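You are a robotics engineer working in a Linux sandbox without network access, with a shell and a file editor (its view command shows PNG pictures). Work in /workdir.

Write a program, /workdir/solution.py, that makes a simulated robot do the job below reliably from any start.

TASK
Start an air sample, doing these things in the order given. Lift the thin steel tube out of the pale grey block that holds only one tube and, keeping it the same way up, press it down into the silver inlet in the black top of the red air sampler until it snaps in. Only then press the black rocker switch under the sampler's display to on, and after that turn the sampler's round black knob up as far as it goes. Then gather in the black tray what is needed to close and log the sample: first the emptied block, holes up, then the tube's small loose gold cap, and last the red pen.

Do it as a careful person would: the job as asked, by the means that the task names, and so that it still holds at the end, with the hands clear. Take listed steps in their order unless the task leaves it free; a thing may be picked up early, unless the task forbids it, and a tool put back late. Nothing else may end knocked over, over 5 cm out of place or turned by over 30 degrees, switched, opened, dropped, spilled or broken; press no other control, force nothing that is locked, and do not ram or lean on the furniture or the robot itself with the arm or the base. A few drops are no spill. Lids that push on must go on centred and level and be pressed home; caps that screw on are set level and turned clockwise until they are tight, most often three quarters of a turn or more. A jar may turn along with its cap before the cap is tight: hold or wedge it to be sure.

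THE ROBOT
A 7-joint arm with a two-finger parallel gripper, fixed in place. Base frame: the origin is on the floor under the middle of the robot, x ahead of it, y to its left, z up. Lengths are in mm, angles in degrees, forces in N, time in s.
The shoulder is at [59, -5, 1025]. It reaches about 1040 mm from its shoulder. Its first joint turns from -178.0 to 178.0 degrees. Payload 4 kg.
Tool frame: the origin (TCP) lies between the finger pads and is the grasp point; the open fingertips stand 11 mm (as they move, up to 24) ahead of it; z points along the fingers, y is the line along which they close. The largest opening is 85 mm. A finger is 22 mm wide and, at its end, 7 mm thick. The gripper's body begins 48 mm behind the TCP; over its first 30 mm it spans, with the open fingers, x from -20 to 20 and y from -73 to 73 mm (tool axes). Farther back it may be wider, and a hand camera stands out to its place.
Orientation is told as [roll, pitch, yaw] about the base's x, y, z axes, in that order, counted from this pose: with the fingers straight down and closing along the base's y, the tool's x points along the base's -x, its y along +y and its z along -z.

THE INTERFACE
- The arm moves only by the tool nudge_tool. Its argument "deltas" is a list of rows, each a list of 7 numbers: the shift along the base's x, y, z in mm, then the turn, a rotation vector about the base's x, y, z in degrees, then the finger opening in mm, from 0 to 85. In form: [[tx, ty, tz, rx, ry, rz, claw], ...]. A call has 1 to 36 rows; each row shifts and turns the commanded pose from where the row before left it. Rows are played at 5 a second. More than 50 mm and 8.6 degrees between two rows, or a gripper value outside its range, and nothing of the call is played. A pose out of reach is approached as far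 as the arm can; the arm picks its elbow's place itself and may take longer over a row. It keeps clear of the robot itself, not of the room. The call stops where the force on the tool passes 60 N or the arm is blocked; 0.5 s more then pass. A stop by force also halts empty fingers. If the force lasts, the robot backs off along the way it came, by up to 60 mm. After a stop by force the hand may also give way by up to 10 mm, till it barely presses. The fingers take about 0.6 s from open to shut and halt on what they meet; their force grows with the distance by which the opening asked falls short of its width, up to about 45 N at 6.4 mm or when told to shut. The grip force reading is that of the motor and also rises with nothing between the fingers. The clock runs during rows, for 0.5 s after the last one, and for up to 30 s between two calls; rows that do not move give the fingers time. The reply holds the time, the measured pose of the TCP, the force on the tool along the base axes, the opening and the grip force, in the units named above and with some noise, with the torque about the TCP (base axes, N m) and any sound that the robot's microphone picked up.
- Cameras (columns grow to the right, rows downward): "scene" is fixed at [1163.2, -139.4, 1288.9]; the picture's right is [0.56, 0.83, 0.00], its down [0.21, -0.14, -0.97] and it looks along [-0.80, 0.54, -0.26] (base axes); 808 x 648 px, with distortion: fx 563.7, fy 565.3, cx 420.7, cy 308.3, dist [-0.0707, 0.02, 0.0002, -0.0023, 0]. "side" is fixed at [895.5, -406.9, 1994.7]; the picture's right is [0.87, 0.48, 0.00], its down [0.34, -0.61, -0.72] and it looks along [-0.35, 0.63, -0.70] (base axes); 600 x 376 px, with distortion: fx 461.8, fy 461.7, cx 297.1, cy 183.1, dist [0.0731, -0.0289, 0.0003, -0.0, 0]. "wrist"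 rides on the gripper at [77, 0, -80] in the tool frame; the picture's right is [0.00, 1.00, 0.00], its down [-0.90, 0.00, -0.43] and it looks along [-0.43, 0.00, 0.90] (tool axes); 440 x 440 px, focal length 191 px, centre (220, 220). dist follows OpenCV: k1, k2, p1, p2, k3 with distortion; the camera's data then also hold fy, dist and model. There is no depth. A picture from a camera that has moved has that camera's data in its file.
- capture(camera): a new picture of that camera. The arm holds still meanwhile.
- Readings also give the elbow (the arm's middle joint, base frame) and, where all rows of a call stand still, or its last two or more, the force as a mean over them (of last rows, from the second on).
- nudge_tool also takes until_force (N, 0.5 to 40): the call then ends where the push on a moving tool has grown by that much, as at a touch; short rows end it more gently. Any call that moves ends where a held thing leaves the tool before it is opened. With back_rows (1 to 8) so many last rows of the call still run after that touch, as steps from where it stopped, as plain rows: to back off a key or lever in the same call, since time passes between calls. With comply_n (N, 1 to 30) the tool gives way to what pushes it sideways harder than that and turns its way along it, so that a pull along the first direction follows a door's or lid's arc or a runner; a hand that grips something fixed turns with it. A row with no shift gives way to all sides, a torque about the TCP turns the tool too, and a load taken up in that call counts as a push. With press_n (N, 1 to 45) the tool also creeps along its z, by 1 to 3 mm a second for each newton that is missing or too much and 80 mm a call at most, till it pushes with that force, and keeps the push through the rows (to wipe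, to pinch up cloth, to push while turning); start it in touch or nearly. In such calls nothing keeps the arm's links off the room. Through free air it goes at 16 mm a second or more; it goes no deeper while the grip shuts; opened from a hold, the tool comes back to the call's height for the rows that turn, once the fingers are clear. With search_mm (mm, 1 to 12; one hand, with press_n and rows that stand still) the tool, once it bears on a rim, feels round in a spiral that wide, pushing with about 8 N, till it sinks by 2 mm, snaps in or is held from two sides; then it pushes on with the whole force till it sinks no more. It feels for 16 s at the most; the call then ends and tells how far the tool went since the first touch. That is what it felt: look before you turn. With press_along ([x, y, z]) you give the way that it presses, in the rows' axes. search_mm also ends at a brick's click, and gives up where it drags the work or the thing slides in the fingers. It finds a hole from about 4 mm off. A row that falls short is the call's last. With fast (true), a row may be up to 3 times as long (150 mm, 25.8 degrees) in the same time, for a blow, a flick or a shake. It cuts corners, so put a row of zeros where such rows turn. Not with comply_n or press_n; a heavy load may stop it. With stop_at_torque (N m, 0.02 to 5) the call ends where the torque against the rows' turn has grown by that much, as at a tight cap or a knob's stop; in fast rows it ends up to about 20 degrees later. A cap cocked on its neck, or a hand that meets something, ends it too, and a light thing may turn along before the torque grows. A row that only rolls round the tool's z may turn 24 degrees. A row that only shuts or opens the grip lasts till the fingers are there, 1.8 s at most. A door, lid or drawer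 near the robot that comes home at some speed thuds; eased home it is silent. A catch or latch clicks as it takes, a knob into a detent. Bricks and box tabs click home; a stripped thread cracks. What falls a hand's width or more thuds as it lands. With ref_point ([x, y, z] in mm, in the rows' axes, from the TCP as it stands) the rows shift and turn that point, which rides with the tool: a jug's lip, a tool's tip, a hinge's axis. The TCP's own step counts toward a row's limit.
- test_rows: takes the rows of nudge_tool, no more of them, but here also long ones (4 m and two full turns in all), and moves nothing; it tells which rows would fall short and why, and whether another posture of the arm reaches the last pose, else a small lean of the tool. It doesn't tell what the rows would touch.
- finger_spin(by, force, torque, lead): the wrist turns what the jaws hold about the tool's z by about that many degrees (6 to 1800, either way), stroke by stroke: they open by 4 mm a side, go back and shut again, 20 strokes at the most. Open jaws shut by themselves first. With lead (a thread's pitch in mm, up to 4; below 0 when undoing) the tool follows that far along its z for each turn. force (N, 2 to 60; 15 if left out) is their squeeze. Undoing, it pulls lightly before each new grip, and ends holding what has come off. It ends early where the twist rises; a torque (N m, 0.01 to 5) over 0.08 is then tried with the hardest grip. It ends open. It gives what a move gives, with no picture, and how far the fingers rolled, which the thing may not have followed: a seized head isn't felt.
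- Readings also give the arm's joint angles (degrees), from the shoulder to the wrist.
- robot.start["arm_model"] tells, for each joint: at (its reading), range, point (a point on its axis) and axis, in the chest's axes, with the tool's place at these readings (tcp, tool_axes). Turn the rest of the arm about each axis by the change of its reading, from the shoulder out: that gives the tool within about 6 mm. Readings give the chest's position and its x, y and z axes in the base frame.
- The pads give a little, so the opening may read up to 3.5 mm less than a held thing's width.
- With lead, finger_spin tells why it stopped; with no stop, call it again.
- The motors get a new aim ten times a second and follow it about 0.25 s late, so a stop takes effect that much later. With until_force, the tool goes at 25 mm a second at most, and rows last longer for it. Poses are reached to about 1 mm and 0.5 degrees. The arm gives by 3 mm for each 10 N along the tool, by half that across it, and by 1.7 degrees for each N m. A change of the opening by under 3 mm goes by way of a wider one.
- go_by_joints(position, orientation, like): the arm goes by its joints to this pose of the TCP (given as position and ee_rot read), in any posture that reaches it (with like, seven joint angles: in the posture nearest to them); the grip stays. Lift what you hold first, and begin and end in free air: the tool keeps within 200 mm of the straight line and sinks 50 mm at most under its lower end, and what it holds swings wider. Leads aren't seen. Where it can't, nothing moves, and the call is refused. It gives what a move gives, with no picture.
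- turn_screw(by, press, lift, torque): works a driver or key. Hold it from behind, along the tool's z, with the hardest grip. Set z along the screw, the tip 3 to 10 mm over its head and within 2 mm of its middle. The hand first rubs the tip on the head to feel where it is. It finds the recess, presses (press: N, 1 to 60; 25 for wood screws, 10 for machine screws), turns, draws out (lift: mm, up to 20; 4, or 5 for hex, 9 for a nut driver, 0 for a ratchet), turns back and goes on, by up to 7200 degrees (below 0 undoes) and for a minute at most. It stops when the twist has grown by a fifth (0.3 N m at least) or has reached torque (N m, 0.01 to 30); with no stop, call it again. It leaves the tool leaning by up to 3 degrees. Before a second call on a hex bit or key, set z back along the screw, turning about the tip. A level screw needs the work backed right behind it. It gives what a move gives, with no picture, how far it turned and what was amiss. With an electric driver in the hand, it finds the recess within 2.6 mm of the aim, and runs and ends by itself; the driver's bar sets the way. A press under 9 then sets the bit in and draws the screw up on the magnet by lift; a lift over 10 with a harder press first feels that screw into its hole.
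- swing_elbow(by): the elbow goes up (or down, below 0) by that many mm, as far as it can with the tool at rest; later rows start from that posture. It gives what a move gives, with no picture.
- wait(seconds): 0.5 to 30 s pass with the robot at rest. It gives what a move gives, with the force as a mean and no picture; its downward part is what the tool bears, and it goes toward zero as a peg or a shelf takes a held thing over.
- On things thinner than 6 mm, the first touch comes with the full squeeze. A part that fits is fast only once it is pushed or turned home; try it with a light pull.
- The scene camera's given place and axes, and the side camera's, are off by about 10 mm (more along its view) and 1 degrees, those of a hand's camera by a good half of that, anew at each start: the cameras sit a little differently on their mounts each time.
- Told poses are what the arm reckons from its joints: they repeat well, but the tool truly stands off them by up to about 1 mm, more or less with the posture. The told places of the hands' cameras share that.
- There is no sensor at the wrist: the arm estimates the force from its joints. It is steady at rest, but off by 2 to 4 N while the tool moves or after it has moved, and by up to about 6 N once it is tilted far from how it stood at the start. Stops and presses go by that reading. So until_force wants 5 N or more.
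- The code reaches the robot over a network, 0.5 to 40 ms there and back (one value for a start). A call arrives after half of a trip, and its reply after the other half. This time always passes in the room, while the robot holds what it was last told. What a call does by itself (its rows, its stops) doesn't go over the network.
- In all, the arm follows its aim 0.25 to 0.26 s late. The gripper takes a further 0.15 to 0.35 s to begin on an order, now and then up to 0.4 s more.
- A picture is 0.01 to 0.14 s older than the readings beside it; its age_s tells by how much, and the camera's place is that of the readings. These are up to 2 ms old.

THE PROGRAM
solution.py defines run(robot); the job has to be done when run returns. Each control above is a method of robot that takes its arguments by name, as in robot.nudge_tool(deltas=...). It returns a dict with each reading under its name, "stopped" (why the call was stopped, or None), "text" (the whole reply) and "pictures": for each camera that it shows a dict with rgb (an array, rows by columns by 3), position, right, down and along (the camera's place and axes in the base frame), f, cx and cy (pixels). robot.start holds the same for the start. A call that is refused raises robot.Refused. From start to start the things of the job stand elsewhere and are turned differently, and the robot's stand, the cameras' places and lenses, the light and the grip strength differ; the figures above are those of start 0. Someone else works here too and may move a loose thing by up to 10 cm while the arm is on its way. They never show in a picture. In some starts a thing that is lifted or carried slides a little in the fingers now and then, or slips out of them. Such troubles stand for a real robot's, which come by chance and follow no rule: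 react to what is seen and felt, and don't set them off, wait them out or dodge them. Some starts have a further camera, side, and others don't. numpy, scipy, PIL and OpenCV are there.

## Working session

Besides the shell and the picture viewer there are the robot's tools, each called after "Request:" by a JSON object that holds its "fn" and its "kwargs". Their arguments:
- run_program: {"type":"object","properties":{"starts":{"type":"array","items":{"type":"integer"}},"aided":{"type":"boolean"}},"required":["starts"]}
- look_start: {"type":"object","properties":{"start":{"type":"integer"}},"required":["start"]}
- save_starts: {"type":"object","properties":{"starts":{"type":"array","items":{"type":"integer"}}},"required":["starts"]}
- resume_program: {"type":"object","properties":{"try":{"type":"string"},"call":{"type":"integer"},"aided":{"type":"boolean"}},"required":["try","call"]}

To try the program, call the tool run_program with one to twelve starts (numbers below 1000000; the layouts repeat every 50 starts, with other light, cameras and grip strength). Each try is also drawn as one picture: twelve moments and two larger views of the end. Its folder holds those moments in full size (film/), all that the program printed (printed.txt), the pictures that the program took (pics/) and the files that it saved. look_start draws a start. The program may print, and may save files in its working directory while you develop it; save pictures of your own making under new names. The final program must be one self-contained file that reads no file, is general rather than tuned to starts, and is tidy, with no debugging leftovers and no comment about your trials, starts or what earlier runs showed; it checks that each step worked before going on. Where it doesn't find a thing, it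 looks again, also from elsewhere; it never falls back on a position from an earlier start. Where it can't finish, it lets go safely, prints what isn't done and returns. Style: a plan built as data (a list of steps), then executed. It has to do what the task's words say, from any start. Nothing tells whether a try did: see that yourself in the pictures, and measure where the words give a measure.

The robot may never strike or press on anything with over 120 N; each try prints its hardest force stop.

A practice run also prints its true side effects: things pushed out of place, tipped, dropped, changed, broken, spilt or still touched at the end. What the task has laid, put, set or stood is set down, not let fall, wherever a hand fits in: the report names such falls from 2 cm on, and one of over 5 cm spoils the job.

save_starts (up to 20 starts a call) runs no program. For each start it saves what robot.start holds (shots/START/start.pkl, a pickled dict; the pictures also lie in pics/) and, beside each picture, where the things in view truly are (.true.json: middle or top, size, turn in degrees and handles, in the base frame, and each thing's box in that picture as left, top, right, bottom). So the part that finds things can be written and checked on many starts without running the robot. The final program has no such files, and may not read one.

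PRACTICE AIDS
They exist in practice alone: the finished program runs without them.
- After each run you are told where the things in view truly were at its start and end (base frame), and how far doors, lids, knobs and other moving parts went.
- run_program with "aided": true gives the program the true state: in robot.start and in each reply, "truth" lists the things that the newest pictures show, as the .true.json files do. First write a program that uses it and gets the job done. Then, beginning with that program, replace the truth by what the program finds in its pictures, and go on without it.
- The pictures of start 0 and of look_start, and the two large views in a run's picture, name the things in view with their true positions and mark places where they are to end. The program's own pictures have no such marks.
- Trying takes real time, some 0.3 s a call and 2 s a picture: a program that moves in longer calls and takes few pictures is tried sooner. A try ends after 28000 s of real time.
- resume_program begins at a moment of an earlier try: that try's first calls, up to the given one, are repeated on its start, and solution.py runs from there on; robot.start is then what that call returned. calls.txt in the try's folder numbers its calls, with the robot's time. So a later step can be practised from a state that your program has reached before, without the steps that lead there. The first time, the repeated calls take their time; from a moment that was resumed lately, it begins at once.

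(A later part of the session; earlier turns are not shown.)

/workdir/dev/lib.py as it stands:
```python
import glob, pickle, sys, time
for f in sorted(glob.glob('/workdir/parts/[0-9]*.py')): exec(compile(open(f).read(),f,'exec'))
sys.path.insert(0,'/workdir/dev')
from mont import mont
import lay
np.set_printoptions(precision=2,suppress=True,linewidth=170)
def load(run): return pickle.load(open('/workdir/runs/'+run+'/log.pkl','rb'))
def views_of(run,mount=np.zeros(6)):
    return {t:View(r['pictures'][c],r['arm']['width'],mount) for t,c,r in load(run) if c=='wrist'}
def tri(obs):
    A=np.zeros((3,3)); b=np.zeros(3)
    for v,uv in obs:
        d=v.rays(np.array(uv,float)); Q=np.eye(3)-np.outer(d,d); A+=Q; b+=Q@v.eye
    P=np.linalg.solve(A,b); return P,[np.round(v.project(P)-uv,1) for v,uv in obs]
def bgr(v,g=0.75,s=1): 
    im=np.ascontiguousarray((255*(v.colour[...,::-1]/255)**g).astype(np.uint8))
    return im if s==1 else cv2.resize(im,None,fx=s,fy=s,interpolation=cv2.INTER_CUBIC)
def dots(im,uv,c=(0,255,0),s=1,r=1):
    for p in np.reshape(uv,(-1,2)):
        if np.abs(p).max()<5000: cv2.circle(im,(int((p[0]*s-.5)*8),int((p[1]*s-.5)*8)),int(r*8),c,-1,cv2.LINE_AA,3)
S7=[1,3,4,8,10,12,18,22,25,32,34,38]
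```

```bash
cd /workdir; cat parts/70_job*
```

```text
# ---------------------------------------------------------------- the job

BENCH_MIDDLE, BENCH_SPAN = np.array([400.0, 220.0, BENCH]), 680
# The heights of the things on top of which a small thing may come to rest.
PERCHES = {"block": 30.0, "sampler": SAMPLER_HEIGHT}
# The guises of each thing that is carried; those that may come to rest propped on one end, and at what pitches.
FAMILIES = [BLOCKS, STRAY_TUBES, ["cap"], ["pen"]]
PROPPED, PITCHES = ("block", "lying tube", "pen"), (0, 7, 20, 32, 44)
# How the tube is tried until it snaps in, in case it sits askew in the hand: (shift along the fingers, across them, lean).
INLET_TRIES = [(0, 0, 0), (-3.5, 0, 0), (3.5, 0, 0), (0, 0, 8), (0, 0, -8), *itertools.product((2, -2), (3.3, -3.3), [0]),
               *[(sign * along, 0, sign * lean)
                 for along, lean in ((7, 0), (4.5, 8), (-4.5, 8), (9, 8), (13, 12), (17, 15)) for sign in (1, -1)]]


class Job:
    """The steps of the job. Each one checks its own result and raises Trouble if that is not as it should be."""

    def __init__(self, robot):
        self.robot, self.room = robot, Room()
        self.things, self.homes, self.arm = self.room.things, self.room.homes, Arm(robot, self.room)
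        self.mount = None
        self.doubted = {}  # things that have to be found anew, with the place round which to look
        self.starts = []  # where the ways began that the hand has taken
        self.load, self.way_back = None, []  # what the hand carries, and the poses that lead back to its place

    # Seeing

    def look(self):
        self.arm.note(self.robot.wait(seconds=0.5))
        picture = self.robot.capture(camera="wrist")["pictures"]["wrist"]
        return View(picture, self.arm.width, np.zeros(6) if self.mount is None else self.mount)

    def views_from(self, poses):
        return (self.look() for pose in poses if self.arm.go(pose))

    def sight(self, views, name, near, span):
        """Note where the views show a thing, and tell whether they do. Once lifted, it may lie any way, or on another."""
        family = next((family for family in FAMILIES if name in family and (name in STRAY_TUBES or family[0] in self.homes)), None)
        guises, places = family or [name], [(at_height(near, BENCH), span, PITCHES if family and span < BENCH_SPAN else [0])]
        if family and name not in BLOCKS:
            places += [(self.things[other][:3] + Z * height, 100, [0]) for other, height in PERCHES.items() if other in self.things]
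        for centre, radius, pitches in places:
            poses = {guise: spot(views, guise, centre, radius, self.things.get("tray"), pitches if guise in PROPPED else [0])
                     for guise in guises}
            merits = {guise: merit(*fit(views, SHAPES[guise], pose)) for guise, pose in poses.items() if pose is not None}
            if merits:
                guise = max(merits, key=merits.get)
                self.forget(*guises)
                self.things[guise] = poses[guise]
                if guise in STRAY_TUBES:
                    self.room.absent = {"tube", "seated tube"}
                return True
        return False

    def forget(self, *names):
        for name in names:
            self.things.pop(name, None)

    def survey(self, names):
        """Look over the whole bench for things, and from further places for those that do not show."""
        views = []
        for poses in SURVEYS:
            views += self.views_from(poses)
            if len(views) > 2:
                self.mount = calibrate(views) if self.mount is None else self.mount
                names = [name for name in names if not self.sight(views, name, BENCH_MIDDLE, BENCH_SPAN)]
            if not names:
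                return views
        raise Trouble("not found: " + ", ".join(names))

    def search(self, name, near):
        """Find a thing anew, round a place or else anywhere on the bench. Return the views of it."""
        views = []
        for view in self.views_from(lookouts(name, near) + lookouts("inlet", self.things["sampler"]) * (name in STRAY_TUBES)):
            views.append(view)
            if len(views) > 1 and self.sight(views[-3:], name, near, 160):
                return views
        return self.survey([name])

    def doubt(self, *names):
        self.doubted.update({name: self.things[name] for name in names})

    def settle_doubts(self):
        """Find the things again that may no longer be where they were."""
        for name, near in list(self.doubted.items()):
            if name != "tube":
                self.search(name, near)
            elif not self.tube_in_block(self.search("block", self.things["block"])):
                self.search("standing tube", near)
            del self.doubted[name]

    def tube_in_block(self, views):
        return tube_contrast(views, place(TUBE_FOOT, self.things["block"])) > 0.15

    def snapped(self):
        """Whether the tube has been heard to snap in, and not to pop out since."""
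        return [sound for sound in self.arm.sounds if sound in ("snap", "pop")][-1:] == ["snap"]

    def shows(self, view, name, span):
        """Whether a close view shows a thing within span of where it should be; its pose is then renewed."""
        last = self.things[name]
        pose = spot([view], name, last, span, self.things["tray"])
        if pose is None or np.linalg.norm(pose[:2] - last[:2]) > 1.5 * span:
            return False
        pose[3] = last[3] + wrap(pose[3] - last[3], SHAPES[name].period)
        if abs(pose[3] - last[3]) > 30 or name == "pen" and nib_evidence([view], pose) < -0.4:
            return False
        self.things[name] = pose
        return True

    def confirm(self, name, span=12):
        """Look whether a thing is still where it was, and return the view."""
        view = self.look()
        if not self.shows(view, name, span):
            self.doubt(name)
            raise Trouble(f"the {name} is not where it was")
        return view

    def confirm_face(self):
        last = self.things["sampler"]
        pose, share, matched = fit([self.look()], SHAPES["face"], last, UPRIGHT)
        if share < SHAPES["face"].share or matched < 7 or np.abs(pose - last).max() > 8:
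            self.doubt("sampler")
            raise Trouble("the sampler is not where it was")
        self.things["sampler"] = (pose + last) / 2

    def measure_inlet(self):
        views, sampler = [], self.things["sampler"]
        for view in self.views_from(lookouts("inlet", sampler)):
            views.append(view)
            inlet = spot(views, "inlet", sampler, 14) if len(views) > 1 else None
            if inlet is not None:
                self.things["sampler"] = posed(inlet[:3], sampler[3])
                return
        self.doubt("sampler")
        raise Trouble("the inlet is not where it was")

    # Handling

    def approach(self, name, way_of, choices):
        """Go to the start of the first way to a thing that is open and has not just been tried twice. Return its choice."""
        for choice in choices:
            way = way_of(self.things, *choice)
            if sum(np.linalg.norm(way.start.at - at) < 12 for at in self.starts[-2:]) < 2 and self.arm.go(*way):
                self.starts.append(way.start.at)
                self.arm.grip(way.stretches[0].opening)
                return choice
        self.starts.clear()
        self.doubt(name)
        raise NoWay(f"no way to the {name} is open to the arm")

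    def stretches(self, way_of, choice):
        """The poses of each stretch of a way, for the things as they have just been seen."""
        stretches = way_of(self.things, *choice).stretches
        if not self.arm.can(stretches):
            raise Trouble("the way is no longer open")
        return [stretch.poses for stretch in stretches]

    def reach_in(self, name, poses):
        if self.arm.move(*poses, step=5, until_force=9):
            self.doubt(name)
            raise Trouble("the hand met something")
        if name == "lying tube":  # so thin that the fingertips have to rest on the surface
            self.arm.grip(12)
            self.arm.move(poses[-1].shifted(-Z * 6), step=1, until_force=5)

    def seize(self, name, width, opening=0):
        if abs(self.arm.grip(opening) - width) > min(4.5, width / 2):
            self.doubt(name)
            raise Trouble(f"the fingers halted at {self.arm.width:.0f} mm, not at {width:.0f}")

    def carry(self, name, lift, onward):
        """Lift what the hand holds and take it through further poses, noting the way back."""
        self.load = name
        for poses, step in ((lift, 10), (onward, 30)):
            self.way_back[:0] = [*poses[-2::-1], self.arm.told]
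            self.arm.move(*poses, step=step)
            if self.arm.width < 2:
                raise Trouble(f"the {name} slipped out")
        self.way_back.insert(0, self.arm.told)

    def release(self):
        self.load, self.way_back = None, []
        self.arm.grip(self.arm.width + 14)

    def lower(self, pose):
        """Lower what the hand holds, and tell whether it has come to rest."""
        return self.arm.move(pose.shifted(-Z * 20), step=2.5, until_force=6)

    def let_go(self):
        """Put back what the hand holds, open it and draw it away."""
        arm = self.arm
        if self.load and not (self.load in TUBES and self.snapped()):
            held, (*back, grasp) = arm.grip(0) > 2, self.way_back
            self.doubted[self.load] = posed(at_height((grasp if held else arm.tool).at, BENCH))
            if held and not arm.move(*back, grasp.shifted(Z * 35), step=25, until_force=15):
                self.lower(grasp)
        if self.load or arm.opening < arm.width - 1:
            self.release()
        for away in (arm.told.backed(70), arm.told.backed(30), arm.told.shifted(Z * 60)):
            if self.room.hand_gaps(arm.told, Stretch((), arm.opening)) < TRANSIT and arm.can([Stretch([away], arm.opening, 0)]):
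                arm.move(away, step=12)

    def drag(self, name):
        """Draw a thing away from what keeps the fingers from it."""
        arm = self.arm
        choice = self.approach(name, drag_way, drag_choices(self.room, name))
        self.confirm(name)
        (touch,), (drawn,), leave = self.stretches(drag_way, choice)
        self.reach_in(name, [touch.backed(10)])
        arm.move(touch.shifted(-Z * 8), step=1, until_force=5)
        arm.move(Tool(at_height(drawn.at, arm.tool.at[2] - 1.5), drawn.axes), step=4)
        arm.move(*leave, step=12)

    def fetch(self, name, way_of, choices):
        """Pick a thing up and carry it. Return the choice that was taken, the pose of release and the way out."""
        try:
            choice = self.approach(name, way_of, choices)
        except NoWay:
            self.drag(name)
            raise Trouble(f"the {name} had to be drawn clear") from None
        self.confirm(name)
        grasp, lift, onward, (release,), leave = self.stretches(way_of, choice)
        self.reach_in(name, grasp)
        if name not in ("cap", "lying tube"):
            self.confirm(name, 6)
        self.seize(name, ITEMS[name].width)
        self.homes.setdefault(name, self.things[name])
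        self.carry(name, lift, onward)
        return choice, release, leave

    def fetch_tube(self):
        """Take the tube from its block, or from where it has fallen, to the inlet. Return the seat and the way out."""
        name = next(name for name in (*STRAY_TUBES, "block") if name in self.things)
        way_of, choices = (lying_tube_way, LYING_TUBE_CHOICES) if name == "lying tube" else (tube_way, TUBE_CHOICES)
        choice = self.approach(name, way_of, choices)
        view = self.confirm(name)
        if name == "block" and not self.tube_in_block([view]):
            self.doubted["tube"] = self.things["block"]
            raise Trouble("the tube is not in the block")
        grasp, lift, onward, (seat,), leave = self.stretches(way_of, choice)
        self.reach_in(name, grasp)
        self.seize(name, TUBE_WIDTH)
        self.carry("tube" if name == "block" else name, lift, onward)
        return seat, leave

    def press_in(self, seat, leave):
        """Press the held tube down, on and round the inlet's middle, until it snaps in; then leave it."""
        arm, inlet, aside = self.arm, place(INLET, self.things["sampler"]), seat.axes[:, 1]
        self.room.absent.discard("seated tube")
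        for along, across, lean in INLET_TRIES:
            goal = seat.turned(aside, lean, inlet).shifted(np.cross(aside, -Z) * along + aside * across)
            height = np.clip(arm.told.at[2], seat.at[2], seat.at[2] + 18) + 12
            if not self.snapped() and arm.width > 2:
                arm.move(*[Tool(at_height(tool.at, height), tool.axes) for tool in (arm.told, goal)])
                arm.move(goal.shifted(-Z * 14), step=1.5, until_force=7)
        if not self.snapped():
            raise Trouble("the tube did not snap in")
        self.release()
        arm.move(*leave, step=15)

    def in_tray(self, name):
        return name in self.things and lies_in(self.things["tray"], name, self.things[name])

    def lay_in_tray(self, name, choices):
        arm = self.arm
        gathered = ["tray", *filter(self.in_tray, ITEMS)]
        choice, release, leave = self.fetch(name, gather_way, choices)
        if arm.move(release.shifted(Z * 24), step=5, until_force=8):
            self.doubt(*gathered)
            raise Trouble(f"the {name} met something above the tray")
        if not self.lower(release):
            raise Trouble(f"the {name} found nothing to rest on")
        self.release()
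        self.things[name] = in_slot(self.things["tray"], name, *choice[2:4])
        arm.move(*leave, step=15)
        view = self.look()
        _, share, matched = fit([view], SHAPES["tray"], self.things["tray"])
        if share < 0.5 or matched < 10:
            self.doubt(*gathered)
        if not self.shows(view, name, 25):
            self.doubt(name)
        self.settle_doubts()
        if not self.in_tray(name):
            raise Trouble(f"the {name} is not in the tray")

    def would_open(self, name, pose, way_of, choices):
        """Whether one of the ways would be open with a thing at another pose."""
        room = self.room.having(name, pose)
        return any(True for choice in choices for _ in self.arm.postures_for(room, *way_of(room.things, *choice)))

    def shift_tube(self):
        """If the tube can't be raised to the inlet as it lies, lay it in the tray, turned so that it can."""
        name = "lying tube"

        def raisable(pose):
            return self.would_open(name, pose, lying_tube_way, LYING_TUBE_CHOICES)

        if name in self.things and not raisable(self.things[name]):
            tray = self.things["tray"]
            places = [slot for slot in itertools.product(ITEMS[name].slots, (0, 180)) if raisable(in_slot(tray, name, *slot))]
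            self.lay_in_tray(name, [choice for choice in gather_choices(self.room, name) if choice[2:4] in places])

    def set_block_down(self, name, way_of, choices):
        _, release, leave = self.fetch(name, way_of, choices)
        self.arm.move(release, step=3, until_force=6)
        self.doubted["block"] = posed(release.at)
        self.release()
        self.arm.move(*leave, step=8)
        self.settle_doubts()

    def right_block(self):
        """If the block has tumbled, turn it holes up again; at its old place there is room for that."""
        _, tipped, upturned = BLOCKS

        def flippable(pose):
            return self.would_open(upturned, pose, flip_way, FLIP_CHOICES)

        def yaws_at(home, across):
            return sorted(home[3] + np.arange(0, 360, 20),
                          key=lambda yaw: abs(wrap(yaw - home[3], 180)) + abs(wrap(yaw - across - outward(home))) / 2)

        if upturned in self.things and not flippable(self.things[upturned]):
            home = self.homes["block"]
            yaws = [yaw for yaw in yaws_at(home, 0) if flippable(posed(home[:3], yaw))]
            self.set_block_down(upturned, home_way, home_choices(self.room, upturned, home, yaws))
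        if upturned in self.things:
            self.set_block_down(upturned, flip_way, FLIP_CHOICES)
        if tipped in self.things:
            home = self.homes["block"]
            self.set_block_down(tipped, roll_way, home_choices(self.room, tipped, home, yaws_at(home, 90)))
        if "block" not in self.things:
            raise Trouble("the block does not lie holes up")

    def workable(self, swing):
        """Whether rocker and knob would be within reach with the sampler turned by an angle."""
        needs = [(rocker_way, [choice for choice in ROCKER_CHOICES if choice[2] == 10]),
                 (knob_way, [choice for choice in KNOB_CHOICES if choice[2:] == (38, 0)])]
        return all(self.would_open("sampler", swung(self.things["sampler"], swing), *need) for need in needs)

    def turn_sampler(self, yaw):
        """Turn the sampler on the spot, by the nut of its inlet."""
        arm = self.arm
        for _ in range(6):
            self.doubt("sampler")
            self.settle_doubts()
            sampler = self.things["sampler"]
            if abs(wrap(yaw - sampler[3])) < 10:
                return
            choice = self.approach("sampler", nut_way, nut_choices(sampler, wrap(yaw - sampler[3]), self.homes["sampler"]))
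            (over, grasp), walk, _ = self.stretches(nut_way, choice)
            self.reach_in("sampler", [over])
            arm.move(grasp.shifted(-Z * 7), step=1.5, until_force=6)
            level = Z * (arm.tool.at[2] + 0.7 - grasp.at[2])
            arm.move(grasp.shifted(level))
            try:
                self.seize("sampler", NUT_WIDTH, NUT_WIDTH - 7.5)
                arm.move(*[pose.shifted(level) for pose in walk], step=3, angle=2.5)
            finally:
                arm.grip(36)
                turned = swung(sampler, twist(grasp.axes, arm.told.axes)[2])
                self.things["sampler"] = turned + posed(flat(arm.told.at - place(local(grasp.at, sampler), turned)))
                self.doubt("sampler")
                arm.move(*off_nut(arm.told, choice[-1]), step=10)
        raise Trouble("the sampler does not turn")

    # The steps

    def find_things(self):
        tool = self.arm.told
        if self.mount is None:
            self.arm.move(Tool(at_height(SHOULDER + heading(outward(tool.at)) * 310, 1140), tool.axes))
        self.survey([name for name in ("sampler", "tray", "block", "cap", "pen") if name not in self.things])
        self.homes["sampler"] = self.things["sampler"]
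        self.arm.grip(40)

    def expose_controls(self):
        swings = (swing for swing in sorted(range(-120, 121, 12), key=abs) if self.workable(swing - 6) and self.workable(swing + 6))
        swing = next(swings, None)
        if swing is None:
            raise Trouble("the sampler's controls are out of reach")
        if swing:
            self.turn_sampler(self.things["sampler"][3] + swing + 15 * np.sign(swing))

    def seat_tube(self):
        arm = self.arm
        if "snap" not in arm.sounds:
            self.shift_tube()
            self.measure_inlet()
            self.press_in(*self.fetch_tube())
        self.room.absent = {"tube"}
        self.forget(*STRAY_TUBES)
        sampler = self.things["sampler"]
        views = itertools.chain([self.look()], self.views_from(lookouts("inlet", sampler)))
        if not self.snapped() or not any(tube_contrast([view], place(INLET, sampler)) > 0.15 for view in views):
            arm.sounds.clear()
            self.doubted["tube"] = sampler
            raise Trouble("the tube does not stand in the inlet")

    def switch_on(self):
        arm = self.arm
        choice = self.approach("sampler", rocker_way, ROCKER_CHOICES)
        self.confirm_face()
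        start, ((near,), (pressed,), _) = arm.told, self.stretches(rocker_way, choice)
        self.reach_in("sampler", [near])
        heard, inward = len(arm.sounds), unit(pressed.at - near.at)
        for depth in np.arange(0, 10, 1.5):
            if arm.move(pressed.shifted(inward * depth), step=1.5, until_force=9) or "click" in arm.sounds[heard:]:
                break
        clicked = "click" in arm.sounds[heard:]  # a click on the way back is that of the rocker falling back to off
        arm.move(near, start, step=12)
        if not clicked:
            raise Trouble("the switch did not click over")

    def turn_knob(self):
        arm = self.arm
        choice = self.approach("sampler", knob_way, KNOB_CHOICES)
        self.confirm_face()
        start, (azimuth, tilt, stroke, _) = arm.told, choice
        way_in, _ = self.stretches(knob_way, choice)
        self.reach_in("sampler", way_in)
        expected = -np.inf
        for _ in range(14):
            pointer = pointer_angle(self.look(), self.things["sampler"])
            if pointer is None:
                raise Trouble("the knob's pointer does not show")
            if KNOB_TRAVEL - 8 < pointer < expected - 5:
                arm.move(*way_in[-2::-1], start, step=12)
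                return
            angle = min(stroke, max(KNOB_TRAVEL - pointer, 0) + 12)
            arc = [knob_grip(self.things, azimuth - part, tilt) for part in np.linspace(0, angle, int(angle / 5) + 2)]
            self.seize("sampler", KNOB_WIDTH, KNOB_WIDTH - 3)
            arm.move(*arc[1:], angle=5.1)
            arm.grip(48)
            arm.move(*arc[-2::-1], angle=5.1)
            expected = pointer + angle
        raise Trouble("the knob did not reach its stop")

    def restore_sampler(self):
        if abs(wrap(self.things["sampler"][3] - self.homes["sampler"][3])) > 10:
            self.turn_sampler(self.homes["sampler"][3])

    def gather(self, name):
        self.right_block()
        try:
            self.lay_in_tray(name, gather_choices(self.room, name))
        except NoWay:
            if not self.in_tray(name):
                raise
            print(f"The {name} has fallen into the tray, where the fingers can't get at it.")

    def keep_tube_seated(self):
        if not self.snapped():
            self.seat_tube()

    def withdraw(self):
        if not any(self.arm.go(pose) for pose in SURVEYS[0][:3]):
            raise Trouble("no way is open to the arm")


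Step = namedtuple("Step", "title action arguments", defaults=[()])
ATTEMPTS = 12
PLAN = [
    Step("find the things", Job.find_things),
    Step("bring the sampler's controls within reach", Job.expose_controls),
    Step("press the tube into the inlet", Job.seat_tube),
    Step("press the switch to on", Job.switch_on),
    Step("turn the knob up", Job.turn_knob),
    Step("turn the sampler back as it stood", Job.restore_sampler),
    Step("make sure that the tube is still seated", Job.keep_tube_seated),
    Step("put the block in the tray", Job.gather, ["block"]),
    Step("put the cap in the tray", Job.gather, ["cap"]),
    Step("put the pen in the tray", Job.gather, ["pen"]),
    Step("make sure that the tube has stayed seated", Job.keep_tube_seated),
    Step("take the hand clear", Job.withdraw),
]


def perform(job, step):
    """Do a step, letting go and starting it anew after any trouble. Tell whether it got done."""
    for _ in range(ATTEMPTS):
        try:
            job.settle_doubts()
            step.action(job, *step.arguments)
            return True
        except (Trouble, job.robot.Refused) as trouble:
            print(f"{step.title}: {trouble}")
        for _ in range(3):
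            try:
                job.let_go()
                break
            except (Trouble, job.robot.Refused) as trouble:
                print(f"letting go: {trouble}")
    return False


def run(robot):
    job = Job(robot)
    for number, step in enumerate(PLAN):
        if not perform(job, step):
            print("Not done: " + "; ".join(left.title for left in PLAN[number:]))
            return
    print("The job is done.")
```

```bash
cd /workdir; cat parts/30_find*; cat dev/r.py; cat dev/jobof.py
```

```text
# ---------------------------------------------------------------- the things, and finding them

BENCH = 852.0
SAMPLER_HALF, SAMPLER_HEIGHT = np.array([99.2, 69.7]), 340.0
INLET = np.array([0.0, 0.0, 346.0])
DISPLAY = np.array([0.0, -70.3, 234.0])
ROCKER = np.array([-50.0, -69.7, 174.0])
KNOB = np.array([40.5, -69.7, 174.0])
FACE = turn(X, 90)
KNOB_WIDTH, KNOB_HEIGHT, KNOB_TRAVEL = 34.0, 17.3, 180.0
HOLES = np.array([-42.0, 0.0, 42.0])
TRAY_HALF, TRAY_FLOOR = (127.5, 92.7), 4.0
TUBE_LENGTH, TUBE_WIDTH, NUT_WIDTH = 95.0, 6.0, 16.5
TUBE_FOOT = np.array([HOLES[0], 0.0, 6.0])

# edges: rows of (point, along, toward the bright side, side from which it shows) in the thing's frame;
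# channel and contrast: the picture in which they show, and how strongly; share: how many of them have to match;
# cell, step and period: the grid of places and turns that is scanned.
Shape = namedtuple("Shape", "edges channel contrast share cell step period")


def edges_of(corners, spacing, margin=0.12, bright=1, seen_from=0, lean=0.0):
    """Edges of a level polygon, bright inside (1) or outside (-1), seen from within (-1), without (1) or above (0)."""
    point, along, inward = np.moveaxis(outline(corners, spacing, margin), 1, 0)
    return np.stack([point, along, bright * (inward + lean * Z), -seen_from * inward + (seen_from == 0) * Z], 1)


def silhouette(half_y, height):
    """The far upper and the near lower edges of the block."""
    return np.vstack([edges_of(rectangle(65, half_y, height), 14, seen_from=-1), edges_of(rectangle(65, half_y, 0), 28, seen_from=1)])


def red_band():
    """The lower and the upper edges of the sampler's red case."""
    return np.vstack([edges_of(rectangle(*SAMPLER_HALF, z), 20, 0.18, bright, 1, 3.0) for z, bright in ((127.5, 1), (291.7, -1))])


HOLE_EDGES = np.vstack([edges_of(rectangle(6.3, 6.3, 30, x), 9, 0.35, -1) for x in HOLES])
DISPLAY_EDGES = edges_of(rectangle(64.5, 20.5, 0), 8, bright=-1) @ FACE.T + np.outer([1, 0, 0, 0], DISPLAY)
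TRAY_EDGES = np.vstack([edges_of(rectangle(*TRAY_HALF, 50), 25, 0.2, -1, -1), edges_of(rectangle(126.5, 91.5, 0), 25, 0.2, -1, 1)])
SHAPES = {
    "sampler": Shape(red_band(), "redness", 0.7, 0.65, 8, 7.5, 180),
    "face": Shape(np.vstack([red_band(), DISPLAY_EDGES]), "redness", 0.7, 0.65, 4, 7.5, 360),
    "inlet": Shape(edges_of(hexagon(NUT_WIDTH, INLET[2]), 5, 0.3), "grey", 0.6, 0.78, 2, 15, 60),
    "block": Shape(np.vstack([silhouette(21, 30), HOLE_EDGES]), "grey", 0.5, 0.8, 4, 6, 180),
    "tipped block": Shape(silhouette(15, 42), "grey", 0.5, 0.8, 4, 6, 180),
    "upturned block": Shape(silhouette(21, 30), "grey", 0.5, 0.85, 4, 6, 180),
    "cap": Shape(edges_of(hexagon(12, 12), 5, 0.3), "goldness", 0.35, 0.74, 3, 30, 60),
    "glaring cap": Shape(edges_of(hexagon(12, 12), 5, 0.3), "grey", 0.8, 0.74, 2, 15, 60),
    "pen": Shape(edges_of(rectangle(40.9, 4.9, 6), 9, 0.2), "redness", 0.4, 0.79, 3, 6, 180),
    "standing tube": Shape(edges_of(hexagon(11, 9), 5, 0.3), "goldness", 0.25, 0.65, 3, 30, 60),
    "lying tube": Shape(edges_of(rectangle(TUBE_LENGTH / 2, 2.2, 5), 9, 0.2), "grey", 0.4, 0.75, 3, 4, 180),
    "tray": Shape(TRAY_EDGES, "grey", 0.4, 0.73, 8, 6, 180),
}


def scan(views, shape, centre, span, count, pitch):
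    """The poses within span of a centre, resting on its level, at which the shape's edges stand out most in the views."""
    edges, base = shape.edges @ turn(Y, pitch).T, centre[2] + shape.edges[:, 0, 0].max() * np.sin(np.radians(pitch))
    half, rim = int(span / shape.cell), int(np.linalg.norm(edges[:, 0, :2], axis=1).max() / shape.cell) + 3
    steps = np.arange(-half - rim, half + rim + 1) * shape.cell
    grid = np.stack(np.meshgrid(steps + centre[0], steps + centre[1], [base], indexing="ij"), -1)[:, :, 0]
    yaws, heights = np.arange(0, 360 if pitch else shape.period, shape.step), np.round(edges[:, 0, 2])
    total, number = np.zeros((2, len(yaws), 2 * half + 1, 2 * half + 1), np.float32)

    def window(level, offset):
        i, j = np.round(offset[:2] / shape.cell).astype(int) + rim
        return level[i:i + 2 * half + 1, j:j + 2 * half + 1]

    for view, z in itertools.product(views, np.unique(heights)):
        pixels = view.project(grid + Z * z)
        level, shown = sample(getattr(view, shape.channel), pixels), view.shows(pixels)
        scale = (sample(view.grey, pixels) + 6) * np.float32(shape.contrast / 2)
        to_eye = (view.eye - window(grid, 0 * Z)).astype(np.float32)
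        for k, turned in enumerate(edges[heights == z] @ turn(Z, -yaws)[:, None]):
            for point, _, bright, facing in turned:
                light, dark = point + np.outer([1, -1], unit(flat(bright))) * shape.cell
                seen = window(shown, light) & window(shown, dark)
                if facing[2] < 0.7:
                    seen &= to_eye @ facing.astype(np.float32) > point @ facing
                rise = (window(level, light) - window(level, dark)) / (window(scale, light) + window(scale, dark))
                total[k] += np.clip(rise, -1, 1) * seen
                number[k] += seen
    total /= number + 0.3 * len(edges)
    for _ in range(count):
        k, i, j = np.unravel_index(np.argmax(total), total.shape)
        yield posed(grid[i + rim, j + rim], yaws[k], pitch)
        total[:, max(i - rim // 2, 0):i + rim // 2 + 1, max(j - rim // 2, 0):j + rim // 2 + 1] = -np.inf


# Which figures of a pose a fit may change.
ON_LEVEL, UPRIGHT, ANYHOW = np.array([[1, 1, 0, 1, 0, 0], [1, 1, 1, 1, 0, 0], [1, 1, 1, 1, 1, 1]], bool)


def fit(views, shape, first, free=ON_LEVEL):
    """Draw a pose onto the edges in the views. Returns it, the share of its edges that match, and their number."""
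    figures, stiffness = np.eye(6)[free], np.array([0.02, 0.02, 0.1, 0.01, 0.1, 0.1])[free]
    change = np.zeros(len(figures))
    for reach in [2.5 * shape.cell] * int(free.all()) + [1.3 * shape.cell, 0.6 * shape.cell, 0]:
        traced, wanted = [], 0
        for view in views:
            edges = placed_edges(shape.edges, first + change @ figures)
            per_mm = view.focal / np.linalg.norm(view.eye - edges[:, 0].mean(0))
            pixels, normal, peak = view.trace(getattr(view, shape.channel), edges, max(1.5, round(reach * per_mm)))
            seen = view.shows(pixels) & (np.sum(unit(view.eye - edges[:, 0]) * edges[:, 3], 1) > 0.02)
            found = seen & (peak > 0.15 * shape.contrast * (sample(view.grey, pixels) + 6))
            traced.append((view, shape.edges[found, 0], pixels[found], normal[found] / max(per_mm, 1)))
            wanted += seen.sum()

        def errors(guess):
            return np.concatenate([np.sum((view.project(place(points, first + guess @ figures)) - pixels) * normal, 1)
                                   for view, points, pixels, normal in traced] + [guess * stiffness])

        result = least_squares(errors, change, loss="cauchy", f_scale=0.5 + reach / 8)
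        change = result.x
    matched = np.sum(np.abs(result.fun[:-len(change)]) < 1.5)
    return first + change @ figures, matched / max(wanted, 1), matched


def merit(pose, share, matched):
    """How well a fit tells where a thing is; a level pose is the likelier."""
    return matched * share ** 2 * (0.75 if leans(pose) else 1)


def rod_contrast(views, start, end, radius):
    """How strongly a thin rod between two points stands out from what lies on both sides of it."""
    line, contrasts = np.linspace(start, end, 15), []
    for view in views:
        aside = np.cross(unit(start - view.eye), unit(end - start))
        pixels = view.project(line[:, None] + np.outer([-2.3, 2.3, -0.7, -0.35, 0, 0.35, 0.7], unit(aside) * radius))
        level = np.log(sample(view.grey, pixels[view.shows(pixels).all(1)]) + 6)
        if len(level) > 7 and np.linalg.norm(aside) > 0.25:
            sides, rod = level[:, :2], level[:, 2:]
            contrasts.append(np.median(np.maximum(rod.max(1) - sides.max(1), sides.min(1) - rod.min(1))))
    return np.mean(contrasts) if contrasts else 0.0


def tube_contrast(views, foot):
    return rod_contrast(views, foot + Z * 30, foot + Z * 92, 3.2)


def nib_evidence(views, pose):
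    """Above 0 where the views show the pen's dark grip and bright nib ahead of its red part, below 0 where behind it."""
    return sum(side * rod_contrast(views, *place([[side * start, 0, 5], [side * end, 0, 5]], pose), radius)
               for side in (1, -1) for start, end, radius in ((52, 68, 5), (76, 88, 3.5)))


def shows_red(view, pixels):
    return sample(view.redness, pixels) > 0.4 * (sample(view.grey, pixels) + 6)


def display_evidence(views, sampler):
    """Above 0 where the views show a display on the sampler's face or plain red on its back, below 0 where the reverse."""
    evidence = 0.0
    for view, (pose, sign) in itertools.product(views, [(sampler, 1), (swung(sampler, 180), -1)]):
        points = place(DISPLAY + np.outer(np.linspace(-50, 50, 11), X), pose)
        pixels, squareness = view.project(points), unit(view.eye - points[5]) @ heading(pose[3] - 90)
        evidence += sign * max(squareness, 0) * np.mean((1 - 2 * shows_red(view, pixels)) * view.shows(pixels))
    return evidence


def width_evidence(views, sampler):
    """How often the red in the views ends, to the left and to the right, where the sampler's case does."""
    corners, evidence = place(rectangle(*SAMPLER_HALF - 24, 150), sampler), 0
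    for view, side in itertools.product(views, (90, -90)):
        aside = heading(bearing(sampler[:3] - view.eye) + side)
        corner = corners[np.argmax(unit(flat(corners - view.eye)) @ aside)]
        pixels = view.project(corner + np.outer([10, 38], aside))
        evidence += view.shows(pixels).all() * shows_red(view, pixels) @ [1, -1]
    return evidence


def end_on(views, sampler):
    """The sampler's pose if what seems to be a long side of it is its end."""
    depth = heading(sampler[3] + 90)
    return swung(sampler, 90) + posed(depth * np.sign(depth @ (sampler[:3] - views[0].eye)) * (SAMPLER_HALF @ [1, -1]))


def tint(views, channel, pose, *points):
    """How strongly the views show a colour at any of some points of a thing."""
    pixels = [(view, view.project(place(points, pose))) for view in views]
    return max(np.max(sample(getattr(view, channel), at) / (sample(view.grey, at) + 6) * view.shows(at)) for view, at in pixels)


def lying_tube_evidence(views, pose):
    """Above 0 where the views show a rod whose rear end is gold and that is nowhere red."""
    return min(tint(views, "goldness", pose, [-41, 0, 7]) - 0.18, 0.4 - tint(views, "redness", pose, [-15, 0, 7], [15, 0, 7], [40, 0, 7]))


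def hole_evidence(views, pose, middle, normal):
    """Above 0 where the views show holes, dark or bright, in a face of the block, below 0 where they show it plain."""
    spots = [middle + X * (hole + x) + np.cross(normal, X) * y for hole in HOLES for x in (-4, 0, 4) for y in (-4, 0, 4)]
    points = place(np.array(spots)[:, None] + np.outer([0, 13, -13], X), pose)
    evidence = 0.0
    for view in views:
        pixels, squareness = view.project(points), unit(view.eye - place(middle, pose)) @ attitude(pose) @ normal
        if squareness > 0.22 and view.shows(pixels).all():
            unevenness = np.abs(np.log(sample(view.grey, pixels) + 6) @ [2, -1, -1]).mean()
            evidence += squareness * min(unevenness - 0.12, 0.2)
    return evidence


# For things whose outline is the same when turned round: the evidence that a pose is the right way round.
LANDMARKS = {
    "sampler": lambda views, pose: display_evidence(views, pose) - 0.12,
    "block": lambda views, pose: tube_contrast(views, place(TUBE_FOOT, pose)),
    "pen": nib_evidence,
    "glaring cap": lambda views, pose: tint(views, "goldness", pose, Z * 12) - 0.15,
    "standing tube": lambda views, pose: sorted([0, *(tube_contrast([view], pose[:3]) for view in views)])[-2] - 0.1,
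    "lying tube": lying_tube_evidence,
    "tipped block": lambda views, pose: hole_evidence(views, pose, [0, -15, 21], -Y) - hole_evidence(views, pose, [0, 15, 21], Y),
    "upturned block": lambda views, pose: -hole_evidence(views, pose, [0, 0, 30], Z),
}
BLOCKS = ("block", "tipped block", "upturned block")
STRAY_TUBES = ("lying tube", "standing tube")
# Shapes that are easily mistaken; in a wide search they count only where their landmark shows.
VAGUE = ("sampler", *STRAY_TUBES, *BLOCKS[1:], "glaring cap")


def spot(views, name, near, span, tray=None, pitches=(0,)):
    """The pose of a thing that the views show within span of a place, resting on its level or in the tray, or None."""
    shape, landmark, wide = SHAPES[name], LANDMARKS.get(name), span > 50
    fits, enough = [], len(shape.edges) * (1.2 if wide and name in STRAY_TUBES else 0.35)
    overhanging = name == "lying tube" and near[2] > BENCH + 20  # and so partly seen against a pale ground
    for pitch in pitches:
        for first in [near] if leans(near) else scan(views, shape, near, span, 4 if wide else 1, pitch):
            if tray is not None and name != "tray" and not leans(first) and first[2] < BENCH + 2 * TRAY_FLOOR:
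                first[2] = BENCH + TRAY_FLOOR * np.all(np.abs(local(first[:3], tray)[:2]) < TRAY_HALF)
            fits.append(fit(views, shape, first, ANYHOW if pitch else UPRIGHT if name == "inlet" else ON_LEVEL))
    fits.sort(key=lambda found: -merit(*found))
    if name == "sampler":
        rival = fit(views, shape, end_on(views, fits[0][0]))
        if width_evidence(views, rival[0]) > width_evidence(views, fits[0][0]) + 1:
            fits = [rival]
    for pose, share, matched in fits:
        if share > shape.share - 0.1 * (len(views) == 1) - 0.3 * overhanging and matched > enough:
            if landmark:
                pose = max(pose, swung(pose, 180), key=lambda turned: landmark(views, turned))
            if not (wide and name in VAGUE) or landmark(views, pose) > 0.02:
                return pose
    if name != "cap":
        return None
    centre, radius = (near, span) if span < 200 else (at_height(fits[0][0], BENCH), 60)
    return spot(views, "glaring cap", centre, radius, tray)


def pointer_angle(view, sampler):
    """How far the white pointer on the knob is turned clockwise from straight up, or None if it does not show."""
    steps = np.arange(-17, 17.1, 0.25)
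    spots = np.array([[x, y, KNOB_HEIGHT] for x in steps for y in steps if np.hypot(x, y) < 17])
    pixels = view.project(place(spots @ FACE.T + KNOB, sampler))
    pale = (sample(view.colour.min(2), pixels) - sample(np.maximum(view.redness, 0), pixels)) * view.shows(pixels)
    weights = np.maximum(pale - (pale.max() + np.median(pale)) / 2, 0)
    middle = np.average(spots[:, :2], 0, weights + 1e-9)
    spreads, directions = np.linalg.eigh(np.cov(spots[:, :2].T, aweights=weights + 1e-9))
    along = directions[:, 1] * np.sign(directions[:, 1] @ middle)
    if spreads[1] < 4 * spreads[0] or along @ middle < 3:
        return None
    return wrap(-bearing(along)) + 90


exec(open('/workdir/dev/lib.py').read())
def run_views(run):
    start,calls=pickle.load(open(f'/workdir/runs/{run}/calls.pkl','rb'))
    def views(mount):
        out=[]
        for i,(n,k,r) in enumerate(calls):
            if n=='wait': w=r['width']
            if n=='capture': out.append(View(r['pictures']['wrist'],w,mount)); out[-1].call=i+1
        return out
    import os
    f=f'/workdir/runs/{run}/mount.npy'
    if not os.path.exists(f): np.save(f,calibrate(views(np.zeros(6))[:6]))
    return views(np.load(f))
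def show(V,ks,cols=4,s=1,g=0.7,overlay=None,crop=None):
    ims=[]
    for k in ks:
        im=bgr(V[k],g,s)
        for name,pose in (overlay or []): dots(im,V[k].project(place(SHAPES[name].edges[:,0],np.array(pose,float))),(0,255,0),s,1)
        if crop: im=im[int(crop[1]*s):int(crop[3]*s),int(crop[0]*s):int(crop[2]*s)]
        ims.append(im)
    mont(ims,cols,'/workdir/dev/a.png',labels=list(ks))
exec(open('/workdir/dev/r.py').read())
import re
def job_of(run):
    l=[l for l in open(f'/workdir/runs/{run}/trace.txt') if l.startswith('   ')]
    class R: start=pickle.load(open(f'/workdir/runs/{run}/calls.pkl','rb'))[0]
    job=Job(R); rd=lambda l:{k.strip():np.r_[eval(v),0,0][:6] for k,v in re.findall(r'([a-z ]+)=(\[[^]]*\])',l)}
    job.things.update(rd(l[-1])); job.homes.update(rd(l[0])); job.room.absent={'tube'}
    return job
def why(job,way):
    start,st=way; s=start; out=[]
    for x in st:
        path=glide([s,*x.poses],20,8); g=job.room.hand_gaps(path,x); out.append((round(float(ease(path).min()),2),round(float(g.min()),1),int(roomy(g,x.margin)))); s=x.poses[-1]
    return out
```

```bash
cd /workdir; cat parts/00_head* parts/10_geo* parts/20_cam*
```

```text
"""Start an air sample, then gather the block, the cap and the pen in the tray.

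Lengths are in mm, angles in degrees, forces in N. Poses are given in the base frame.
Everything is found with the wrist camera, whose mount is calibrated at the beginning of the job.
"""
import functools
import itertools
import re
from collections import namedtuple

import cv2
import numpy as np
from scipy.ndimage import map_coordinates
from scipy.optimize import least_squares
from scipy.spatial.transform import Rotation


class Trouble(Exception):
    """A step did not go as it should."""


class NoWay(Trouble):
    """The arm can't get at a thing."""


# ---------------------------------------------------------------- geometry

X, Y, Z = np.eye(3)
FINGERS_DOWN = np.diag([-1.0, 1.0, -1.0])


class Tool(namedtuple("Tool", "at axes")):
    """A pose of the tool, or a stack of them: the TCP and the tool's axes as columns."""

    def shifted(self, by):
        return Tool(self.at + by, self.axes)

    def backed(self, distance):
        return self.shifted(-distance * self.axes[..., 2])

    def turned(self, axis, angle, about):
        rotation = turn(axis, angle)
        return Tool(about + rotation @ (self.at - about), rotation @ self.axes)

    def placed(self, pose):
        """From the frame of a thing that stands at a pose to the base frame."""
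        return Tool(place(self.at, pose), attitude(pose) @ self.axes)

    def within(self, pose):
        """From the base frame to that of a thing."""
        return Tool(local(self.at, pose), attitude(pose).T @ self.axes)

    def carries(self, points):
        return self.at[..., None, :] + points @ np.swapaxes(self.axes, -1, -2)


def unit(v):
    v = np.asarray(v, float)
    return v / np.linalg.norm(v, axis=-1, keepdims=True)


def flat(v):
    return np.asarray(v, float) * [1, 1, 0]


def at_height(p, z):
    return np.array([p[0], p[1], z], float)


def wrap(angle, period=360):
    return (angle + period / 2) % period - period / 2


def heading(angle):
    return np.array([np.cos(np.radians(angle)), np.sin(np.radians(angle)), 0.0])


def bearing(v):
    return np.degrees(np.arctan2(v[1], v[0]))


def turn(axis, angle):
    """Rotation matrix, or a stack of them, about an axis."""
    return Rotation.from_rotvec(np.multiply.outer(angle, axis), degrees=True).as_matrix()


def aim(azimuth, tilt):
    """Tool axes with the fingers tilted from straight down toward an azimuth, camera on that side."""
    return turn(Z, azimuth) @ turn(Y, 180 - tilt) @ turn(Z, 180)


def posed(point, yaw=0.0, pitch=0.0):
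    """The pose of a thing: its place, its turn about the upright, and then its lean about the x and y axes."""
    return np.r_[point, yaw, heading(yaw + 90)[:2] * pitch]


def swung(pose, angle):
    return pose + [0, 0, 0, angle, 0, 0]


def leans(pose):
    return pose[4:].any()


def attitude(pose):
    return turn([*pose[4:], 0], 1) @ turn(Z, pose[3]) if leans(pose) else turn(Z, pose[3])


def place(points, pose):
    """Points of a thing that stands at a pose, in the base frame."""
    return np.asarray(points, float) @ attitude(pose).T + pose[:3]


def local(points, pose):
    return (points - pose[:3]) @ attitude(pose)


def twist(start, end):
    """The rotation vector that takes one set of axes to another."""
    return Rotation.from_matrix(end @ np.swapaxes(start, -1, -2)).as_rotvec(degrees=True)


def glide(poses, step, angle):
    """The stack of tool poses along straight lines through the given ones, at most step and angle apart."""
    points, axes = [poses[0].at[None]], [poses[0].axes[None]]
    for start, end in zip(poses, poses[1:]):
        shift, spin = end.at - start.at, twist(start.axes, end.axes)
        count = int(max(np.linalg.norm(shift) / step, np.linalg.norm(spin) / angle)) + 1
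        shares = np.arange(1, count + 1) / count
        points.append(start.at + np.outer(shares, shift))
        axes.append(turn(spin, shares) @ start.axes)
    return Tool(np.vstack(points), np.vstack(axes))


def fingertip(opening):
    """How far the fingertips stand ahead of the TCP."""
    return np.sqrt(57.15 ** 2 - (opening / 2 - 5.7) ** 2) - 32.85


def outline(corners, spacing, margin=0.12):
    """Samples along a flat convex polygon: rows of (point, direction along it, direction inward)."""
    corners = np.asarray(corners, float)
    rows = []
    for a, b in zip(corners, np.roll(corners, -1, 0)):
        along, inward = unit(b - a), corners.mean(0) - a
        inward = unit(inward - along * (inward @ along))
        count = max(2, round(np.linalg.norm(b - a) / spacing))
        rows += [(a + (b - a) * share, along, inward) for share in np.linspace(margin, 1 - margin, count)]
    return np.array(rows)


def rectangle(half_x, half_y, z, x=0.0):
    return [[x - half_x, -half_y, z], [x + half_x, -half_y, z], [x + half_x, half_y, z], [x - half_x, half_y, z]]


def hexagon(across_flats, z):
    return [heading(angle) * across_flats / np.sqrt(3) + Z * z for angle in range(0, 360, 60)]


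def placed_edges(edges, pose):
    moved = edges @ attitude(pose).T
    moved[:, 0] += pose[:3]
    return moved


# ---------------------------------------------------------------- the hand and its camera

CAMERA_AT = np.array([77.0, 0.0, -80.0])
CAMERA_AXES = turn(Y, -25.5) @ turn(Z, 90)


def finger_parts(opening):
    """Convex pieces that hold the fingers and their links, each as the corners of its two faces in the tool frame."""
    tip, inner = fingertip(opening), opening / 2
    knuckle = (62 + opening / 12, -64 - opening / 4)
    profiles = [(11, [(inner, tip), (inner + 7.5, tip), (inner + 14, tip - 32), (inner + 14, tip - 38), (inner, tip - 38)]),
                (15, [(inner, tip - 38), (inner + 14, tip - 38), (inner + 30, tip - 46), knuckle, (42, -100), (20, -100)]),
                (20, [(inner, tip - 52), (inner + 15, tip - 52), (24, -85), (5, -85)])]
    return [np.array([[[x, side * y, z] for y, z in profile] for x in (-half, half)]) for half, profile in profiles for side in (-1, 1)]


def corners_of(box):
    return np.array(list(itertools.product(*np.transpose(box))), float)


def sample(image, pixels):
    return map_coordinates(image, [pixels[..., 1] - 0.5, pixels[..., 0] - 0.5], order=1, mode="nearest")


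class View:
    """A picture of the wrist camera, with the camera's place corrected by the mount's error."""

    def __init__(self, picture, opening, mount):
        self.colour = cv2.GaussianBlur(picture["rgb"].astype(np.float32), (0, 0), 0.7)
        self.grey = self.colour.mean(2)
        red, green, blue = np.moveaxis(self.colour, 2, 0)
        self.redness = red - np.maximum(green, blue)
        self.goldness = np.minimum(red, green) - blue
        self.focal, self.centre = picture["f"], np.array([picture["cx"], picture["cy"]])
        told = np.column_stack([picture["right"], picture["down"], picture["along"]])
        self.told_eye, self.told_axes = np.array(picture["position"], float), Rotation.from_matrix(told).as_matrix()
        self.tool_axes = self.told_axes @ CAMERA_AXES.T
        self.tcp = self.told_eye - self.tool_axes @ CAMERA_AT
        self.opening = opening
        self.remount(mount)
        self.mask_hand()

    def remount(self, mount):
        self.eye = self.told_eye + self.told_axes @ mount[:3]
        self.axes = self.told_axes @ Rotation.from_rotvec(mount[3:6], degrees=True).as_matrix()

    def from_tool(self, points):
        return points @ self.tool_axes.T + self.tcp

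    def project(self, points):
        seen = (points - self.eye) @ self.axes
        return seen[..., :2] / np.maximum(seen[..., 2:], 1.0) * self.focal + self.centre

    def rays(self, pixels):
        plane = (np.asarray(pixels, float) - self.centre) / self.focal
        return unit(np.concatenate([plane, np.ones_like(plane[..., :1])], -1)) @ self.axes.T

    def mask_hand(self):
        """Mark the pixels that the hand does not hide as free."""
        hidden = np.zeros(self.grey.shape, np.uint8)
        for points in [*finger_parts(self.opening), corners_of([[-30, -45, -110], [24, 45, -50]])]:
            pixels = self.project(self.from_tool(points.reshape(-1, 3)))
            cv2.fillConvexPoly(hidden, cv2.convexHull(np.clip(pixels, -5000, 5000).astype(np.int32)), 1)
        hidden[[0, -1]] = hidden[:, [0, -1]] = 1
        self.free = 1 - cv2.dilate(hidden, np.ones((3, 3), np.uint8)).astype(np.float32)

    def shows(self, pixels):
        return sample(self.free, pixels) > 0.99

    def across(self, edges):
        """Pixels of edge samples, and the directions in the picture from their dark to their bright side."""
        pixels = self.project(edges[..., 0, :])
        along = self.project(edges[..., 0, :] + 0.2 * edges[..., 1, :]) - pixels
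        normal = along[..., ::-1] * [1, -1] / (np.linalg.norm(along, axis=-1, keepdims=True) + 1e-9)
        bright = self.project(edges[..., 0, :] + 0.2 * edges[..., 2, :]) - pixels
        return pixels, normal * np.sign(np.sum(bright * normal, -1, keepdims=True))

    def trace(self, image, edges, reach):
        """The steepest rise of the image within reach pixels of each edge sample: place, direction, height."""
        pixels, normal = self.across(edges)
        offsets = np.arange(-reach - 1, reach + 1.01, 0.25)
        profile = sample(image, pixels[:, None] + offsets[:, None] * normal[:, None])
        rise = profile[:, 4:] - profile[:, :-4]
        best = np.argmax(rise[:, 2:-2], 1) + 2
        before, peak, after = np.take_along_axis(rise, best[:, None] + [-2, 0, 2], 1).T
        shift = offsets[2:-2][best] + 0.5 * np.clip(0.5 * (before - after) / np.minimum(before - 2 * peak + after, -1e-6), -1, 1)
        return pixels + shift[:, None] * normal, normal, peak


def pad_edges(opening):
    """Edges of the pale strips on the sides of the finger pads, in the tool frame."""
    near, far, tip = opening / 2 + 1.42, opening / 2 + 6.61, fingertip(opening) - 3.08
    strip = np.array([[11, near, tip], [11, far, tip], [11, far, tip - 33.93], [11, near, tip - 33.93]])
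    return np.vstack([outline(strip * [1, side, 1], 3, margin=0.25) for side in (-1, 1)])


def pads_seen(view):
    edges = pad_edges(view.opening) @ view.tool_axes.T
    edges[:, 0] += view.tcp
    return edges


def shared_features(views):
    """Pairs of views with the pixels of the features that both show."""
    sift = cv2.SIFT_create(1500, contrastThreshold=0.01, enable_precise_upscale=True)
    found = []
    for view in views:
        mask = cv2.erode(view.free.astype(np.uint8), np.ones((13, 13), np.uint8))
        points, looks = sift.detectAndCompute((255 * (view.grey / 255) ** 0.6).astype(np.uint8), mask)
        if len(points) > 20:
            found.append((view, np.array([point.pt for point in points]) + 0.5, looks))
    for (a, pixels_a, looks_a), (b, pixels_b, looks_b) in itertools.combinations(found, 2):
        pairs = [(best.queryIdx, best.trainIdx) for best, second in cv2.BFMatcher().knnMatch(looks_a, looks_b, k=2)
                 if best.distance < 0.75 * second.distance]
        if len(pairs) >= 8 and np.linalg.norm(a.eye - b.eye) > 30:
            first, second = np.transpose(pairs)
            yield a, b, pixels_a[first], pixels_b[second]


def ray_gap(a, b, pixels_a, pixels_b):
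    """By how many pixels the two rays to each shared feature miss each other."""
    base, rays_a, rays_b = unit(b.eye - a.eye), a.rays(pixels_a), b.rays(pixels_b)
    plane_a, plane_b = np.cross(base, rays_a), np.cross(base, rays_b)
    return a.focal * np.sum(plane_a * rays_b, 1) / np.sqrt(np.sum(plane_a ** 2 + plane_b ** 2, 1))


def calibrate(views):
    """The mount's error (shift and turn in camera axes), from the pads and from features seen twice."""
    def remount(mount):
        for view in views:
            view.remount(mount)

    steps = np.arange(-18.0, 18.1)
    shifts = np.array(list(itertools.product(steps, steps, steps)))
    remount(np.zeros(6))
    edges = pads_seen(views[0])
    normal = views[0].across(edges)[1]
    down, right = np.gradient(cv2.GaussianBlur(np.mean([np.log(view.grey + 10) for view in views], 0), (0, 0), 1.0))
    column, row = np.moveaxis(views[0].project(edges[:, 0] - (shifts @ views[0].told_axes.T)[:, None]).astype(int), -1, 0)
    rise = right[row, column] * normal[:, 0] + down[row, column] * normal[:, 1]
    mount = np.r_[shifts[np.argmax(np.clip(rise, -0.05, 0.12).mean(1))], 0, 0, 0]
    remount(mount)
    for view in views:
        view.mask_hand()
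    features = list(shared_features(views))
    for reach, slack in ((2.5, 8), (1.5, 2), (1.5, 1)):
        remount(mount)
        pads = [(view, pads_seen(view), *view.trace(view.grey, pads_seen(view), reach)) for view in views]
        fits = [np.abs(ray_gap(*pair)) < slack for pair in features]

        def errors(guess):
            remount(guess)
            return np.concatenate(
                [np.sum((view.project(edges[:, 0]) - pixels) * normal, 1)[peak > 2] for view, edges, pixels, normal, peak in pads]
                + [ray_gap(*pair)[fit] for pair, fit in zip(features, fits)] + [guess[3:] * 0.3])

        mount = least_squares(errors, mount, loss="cauchy", f_scale=slack / 4).x
    remount(mount)
    return mount
```

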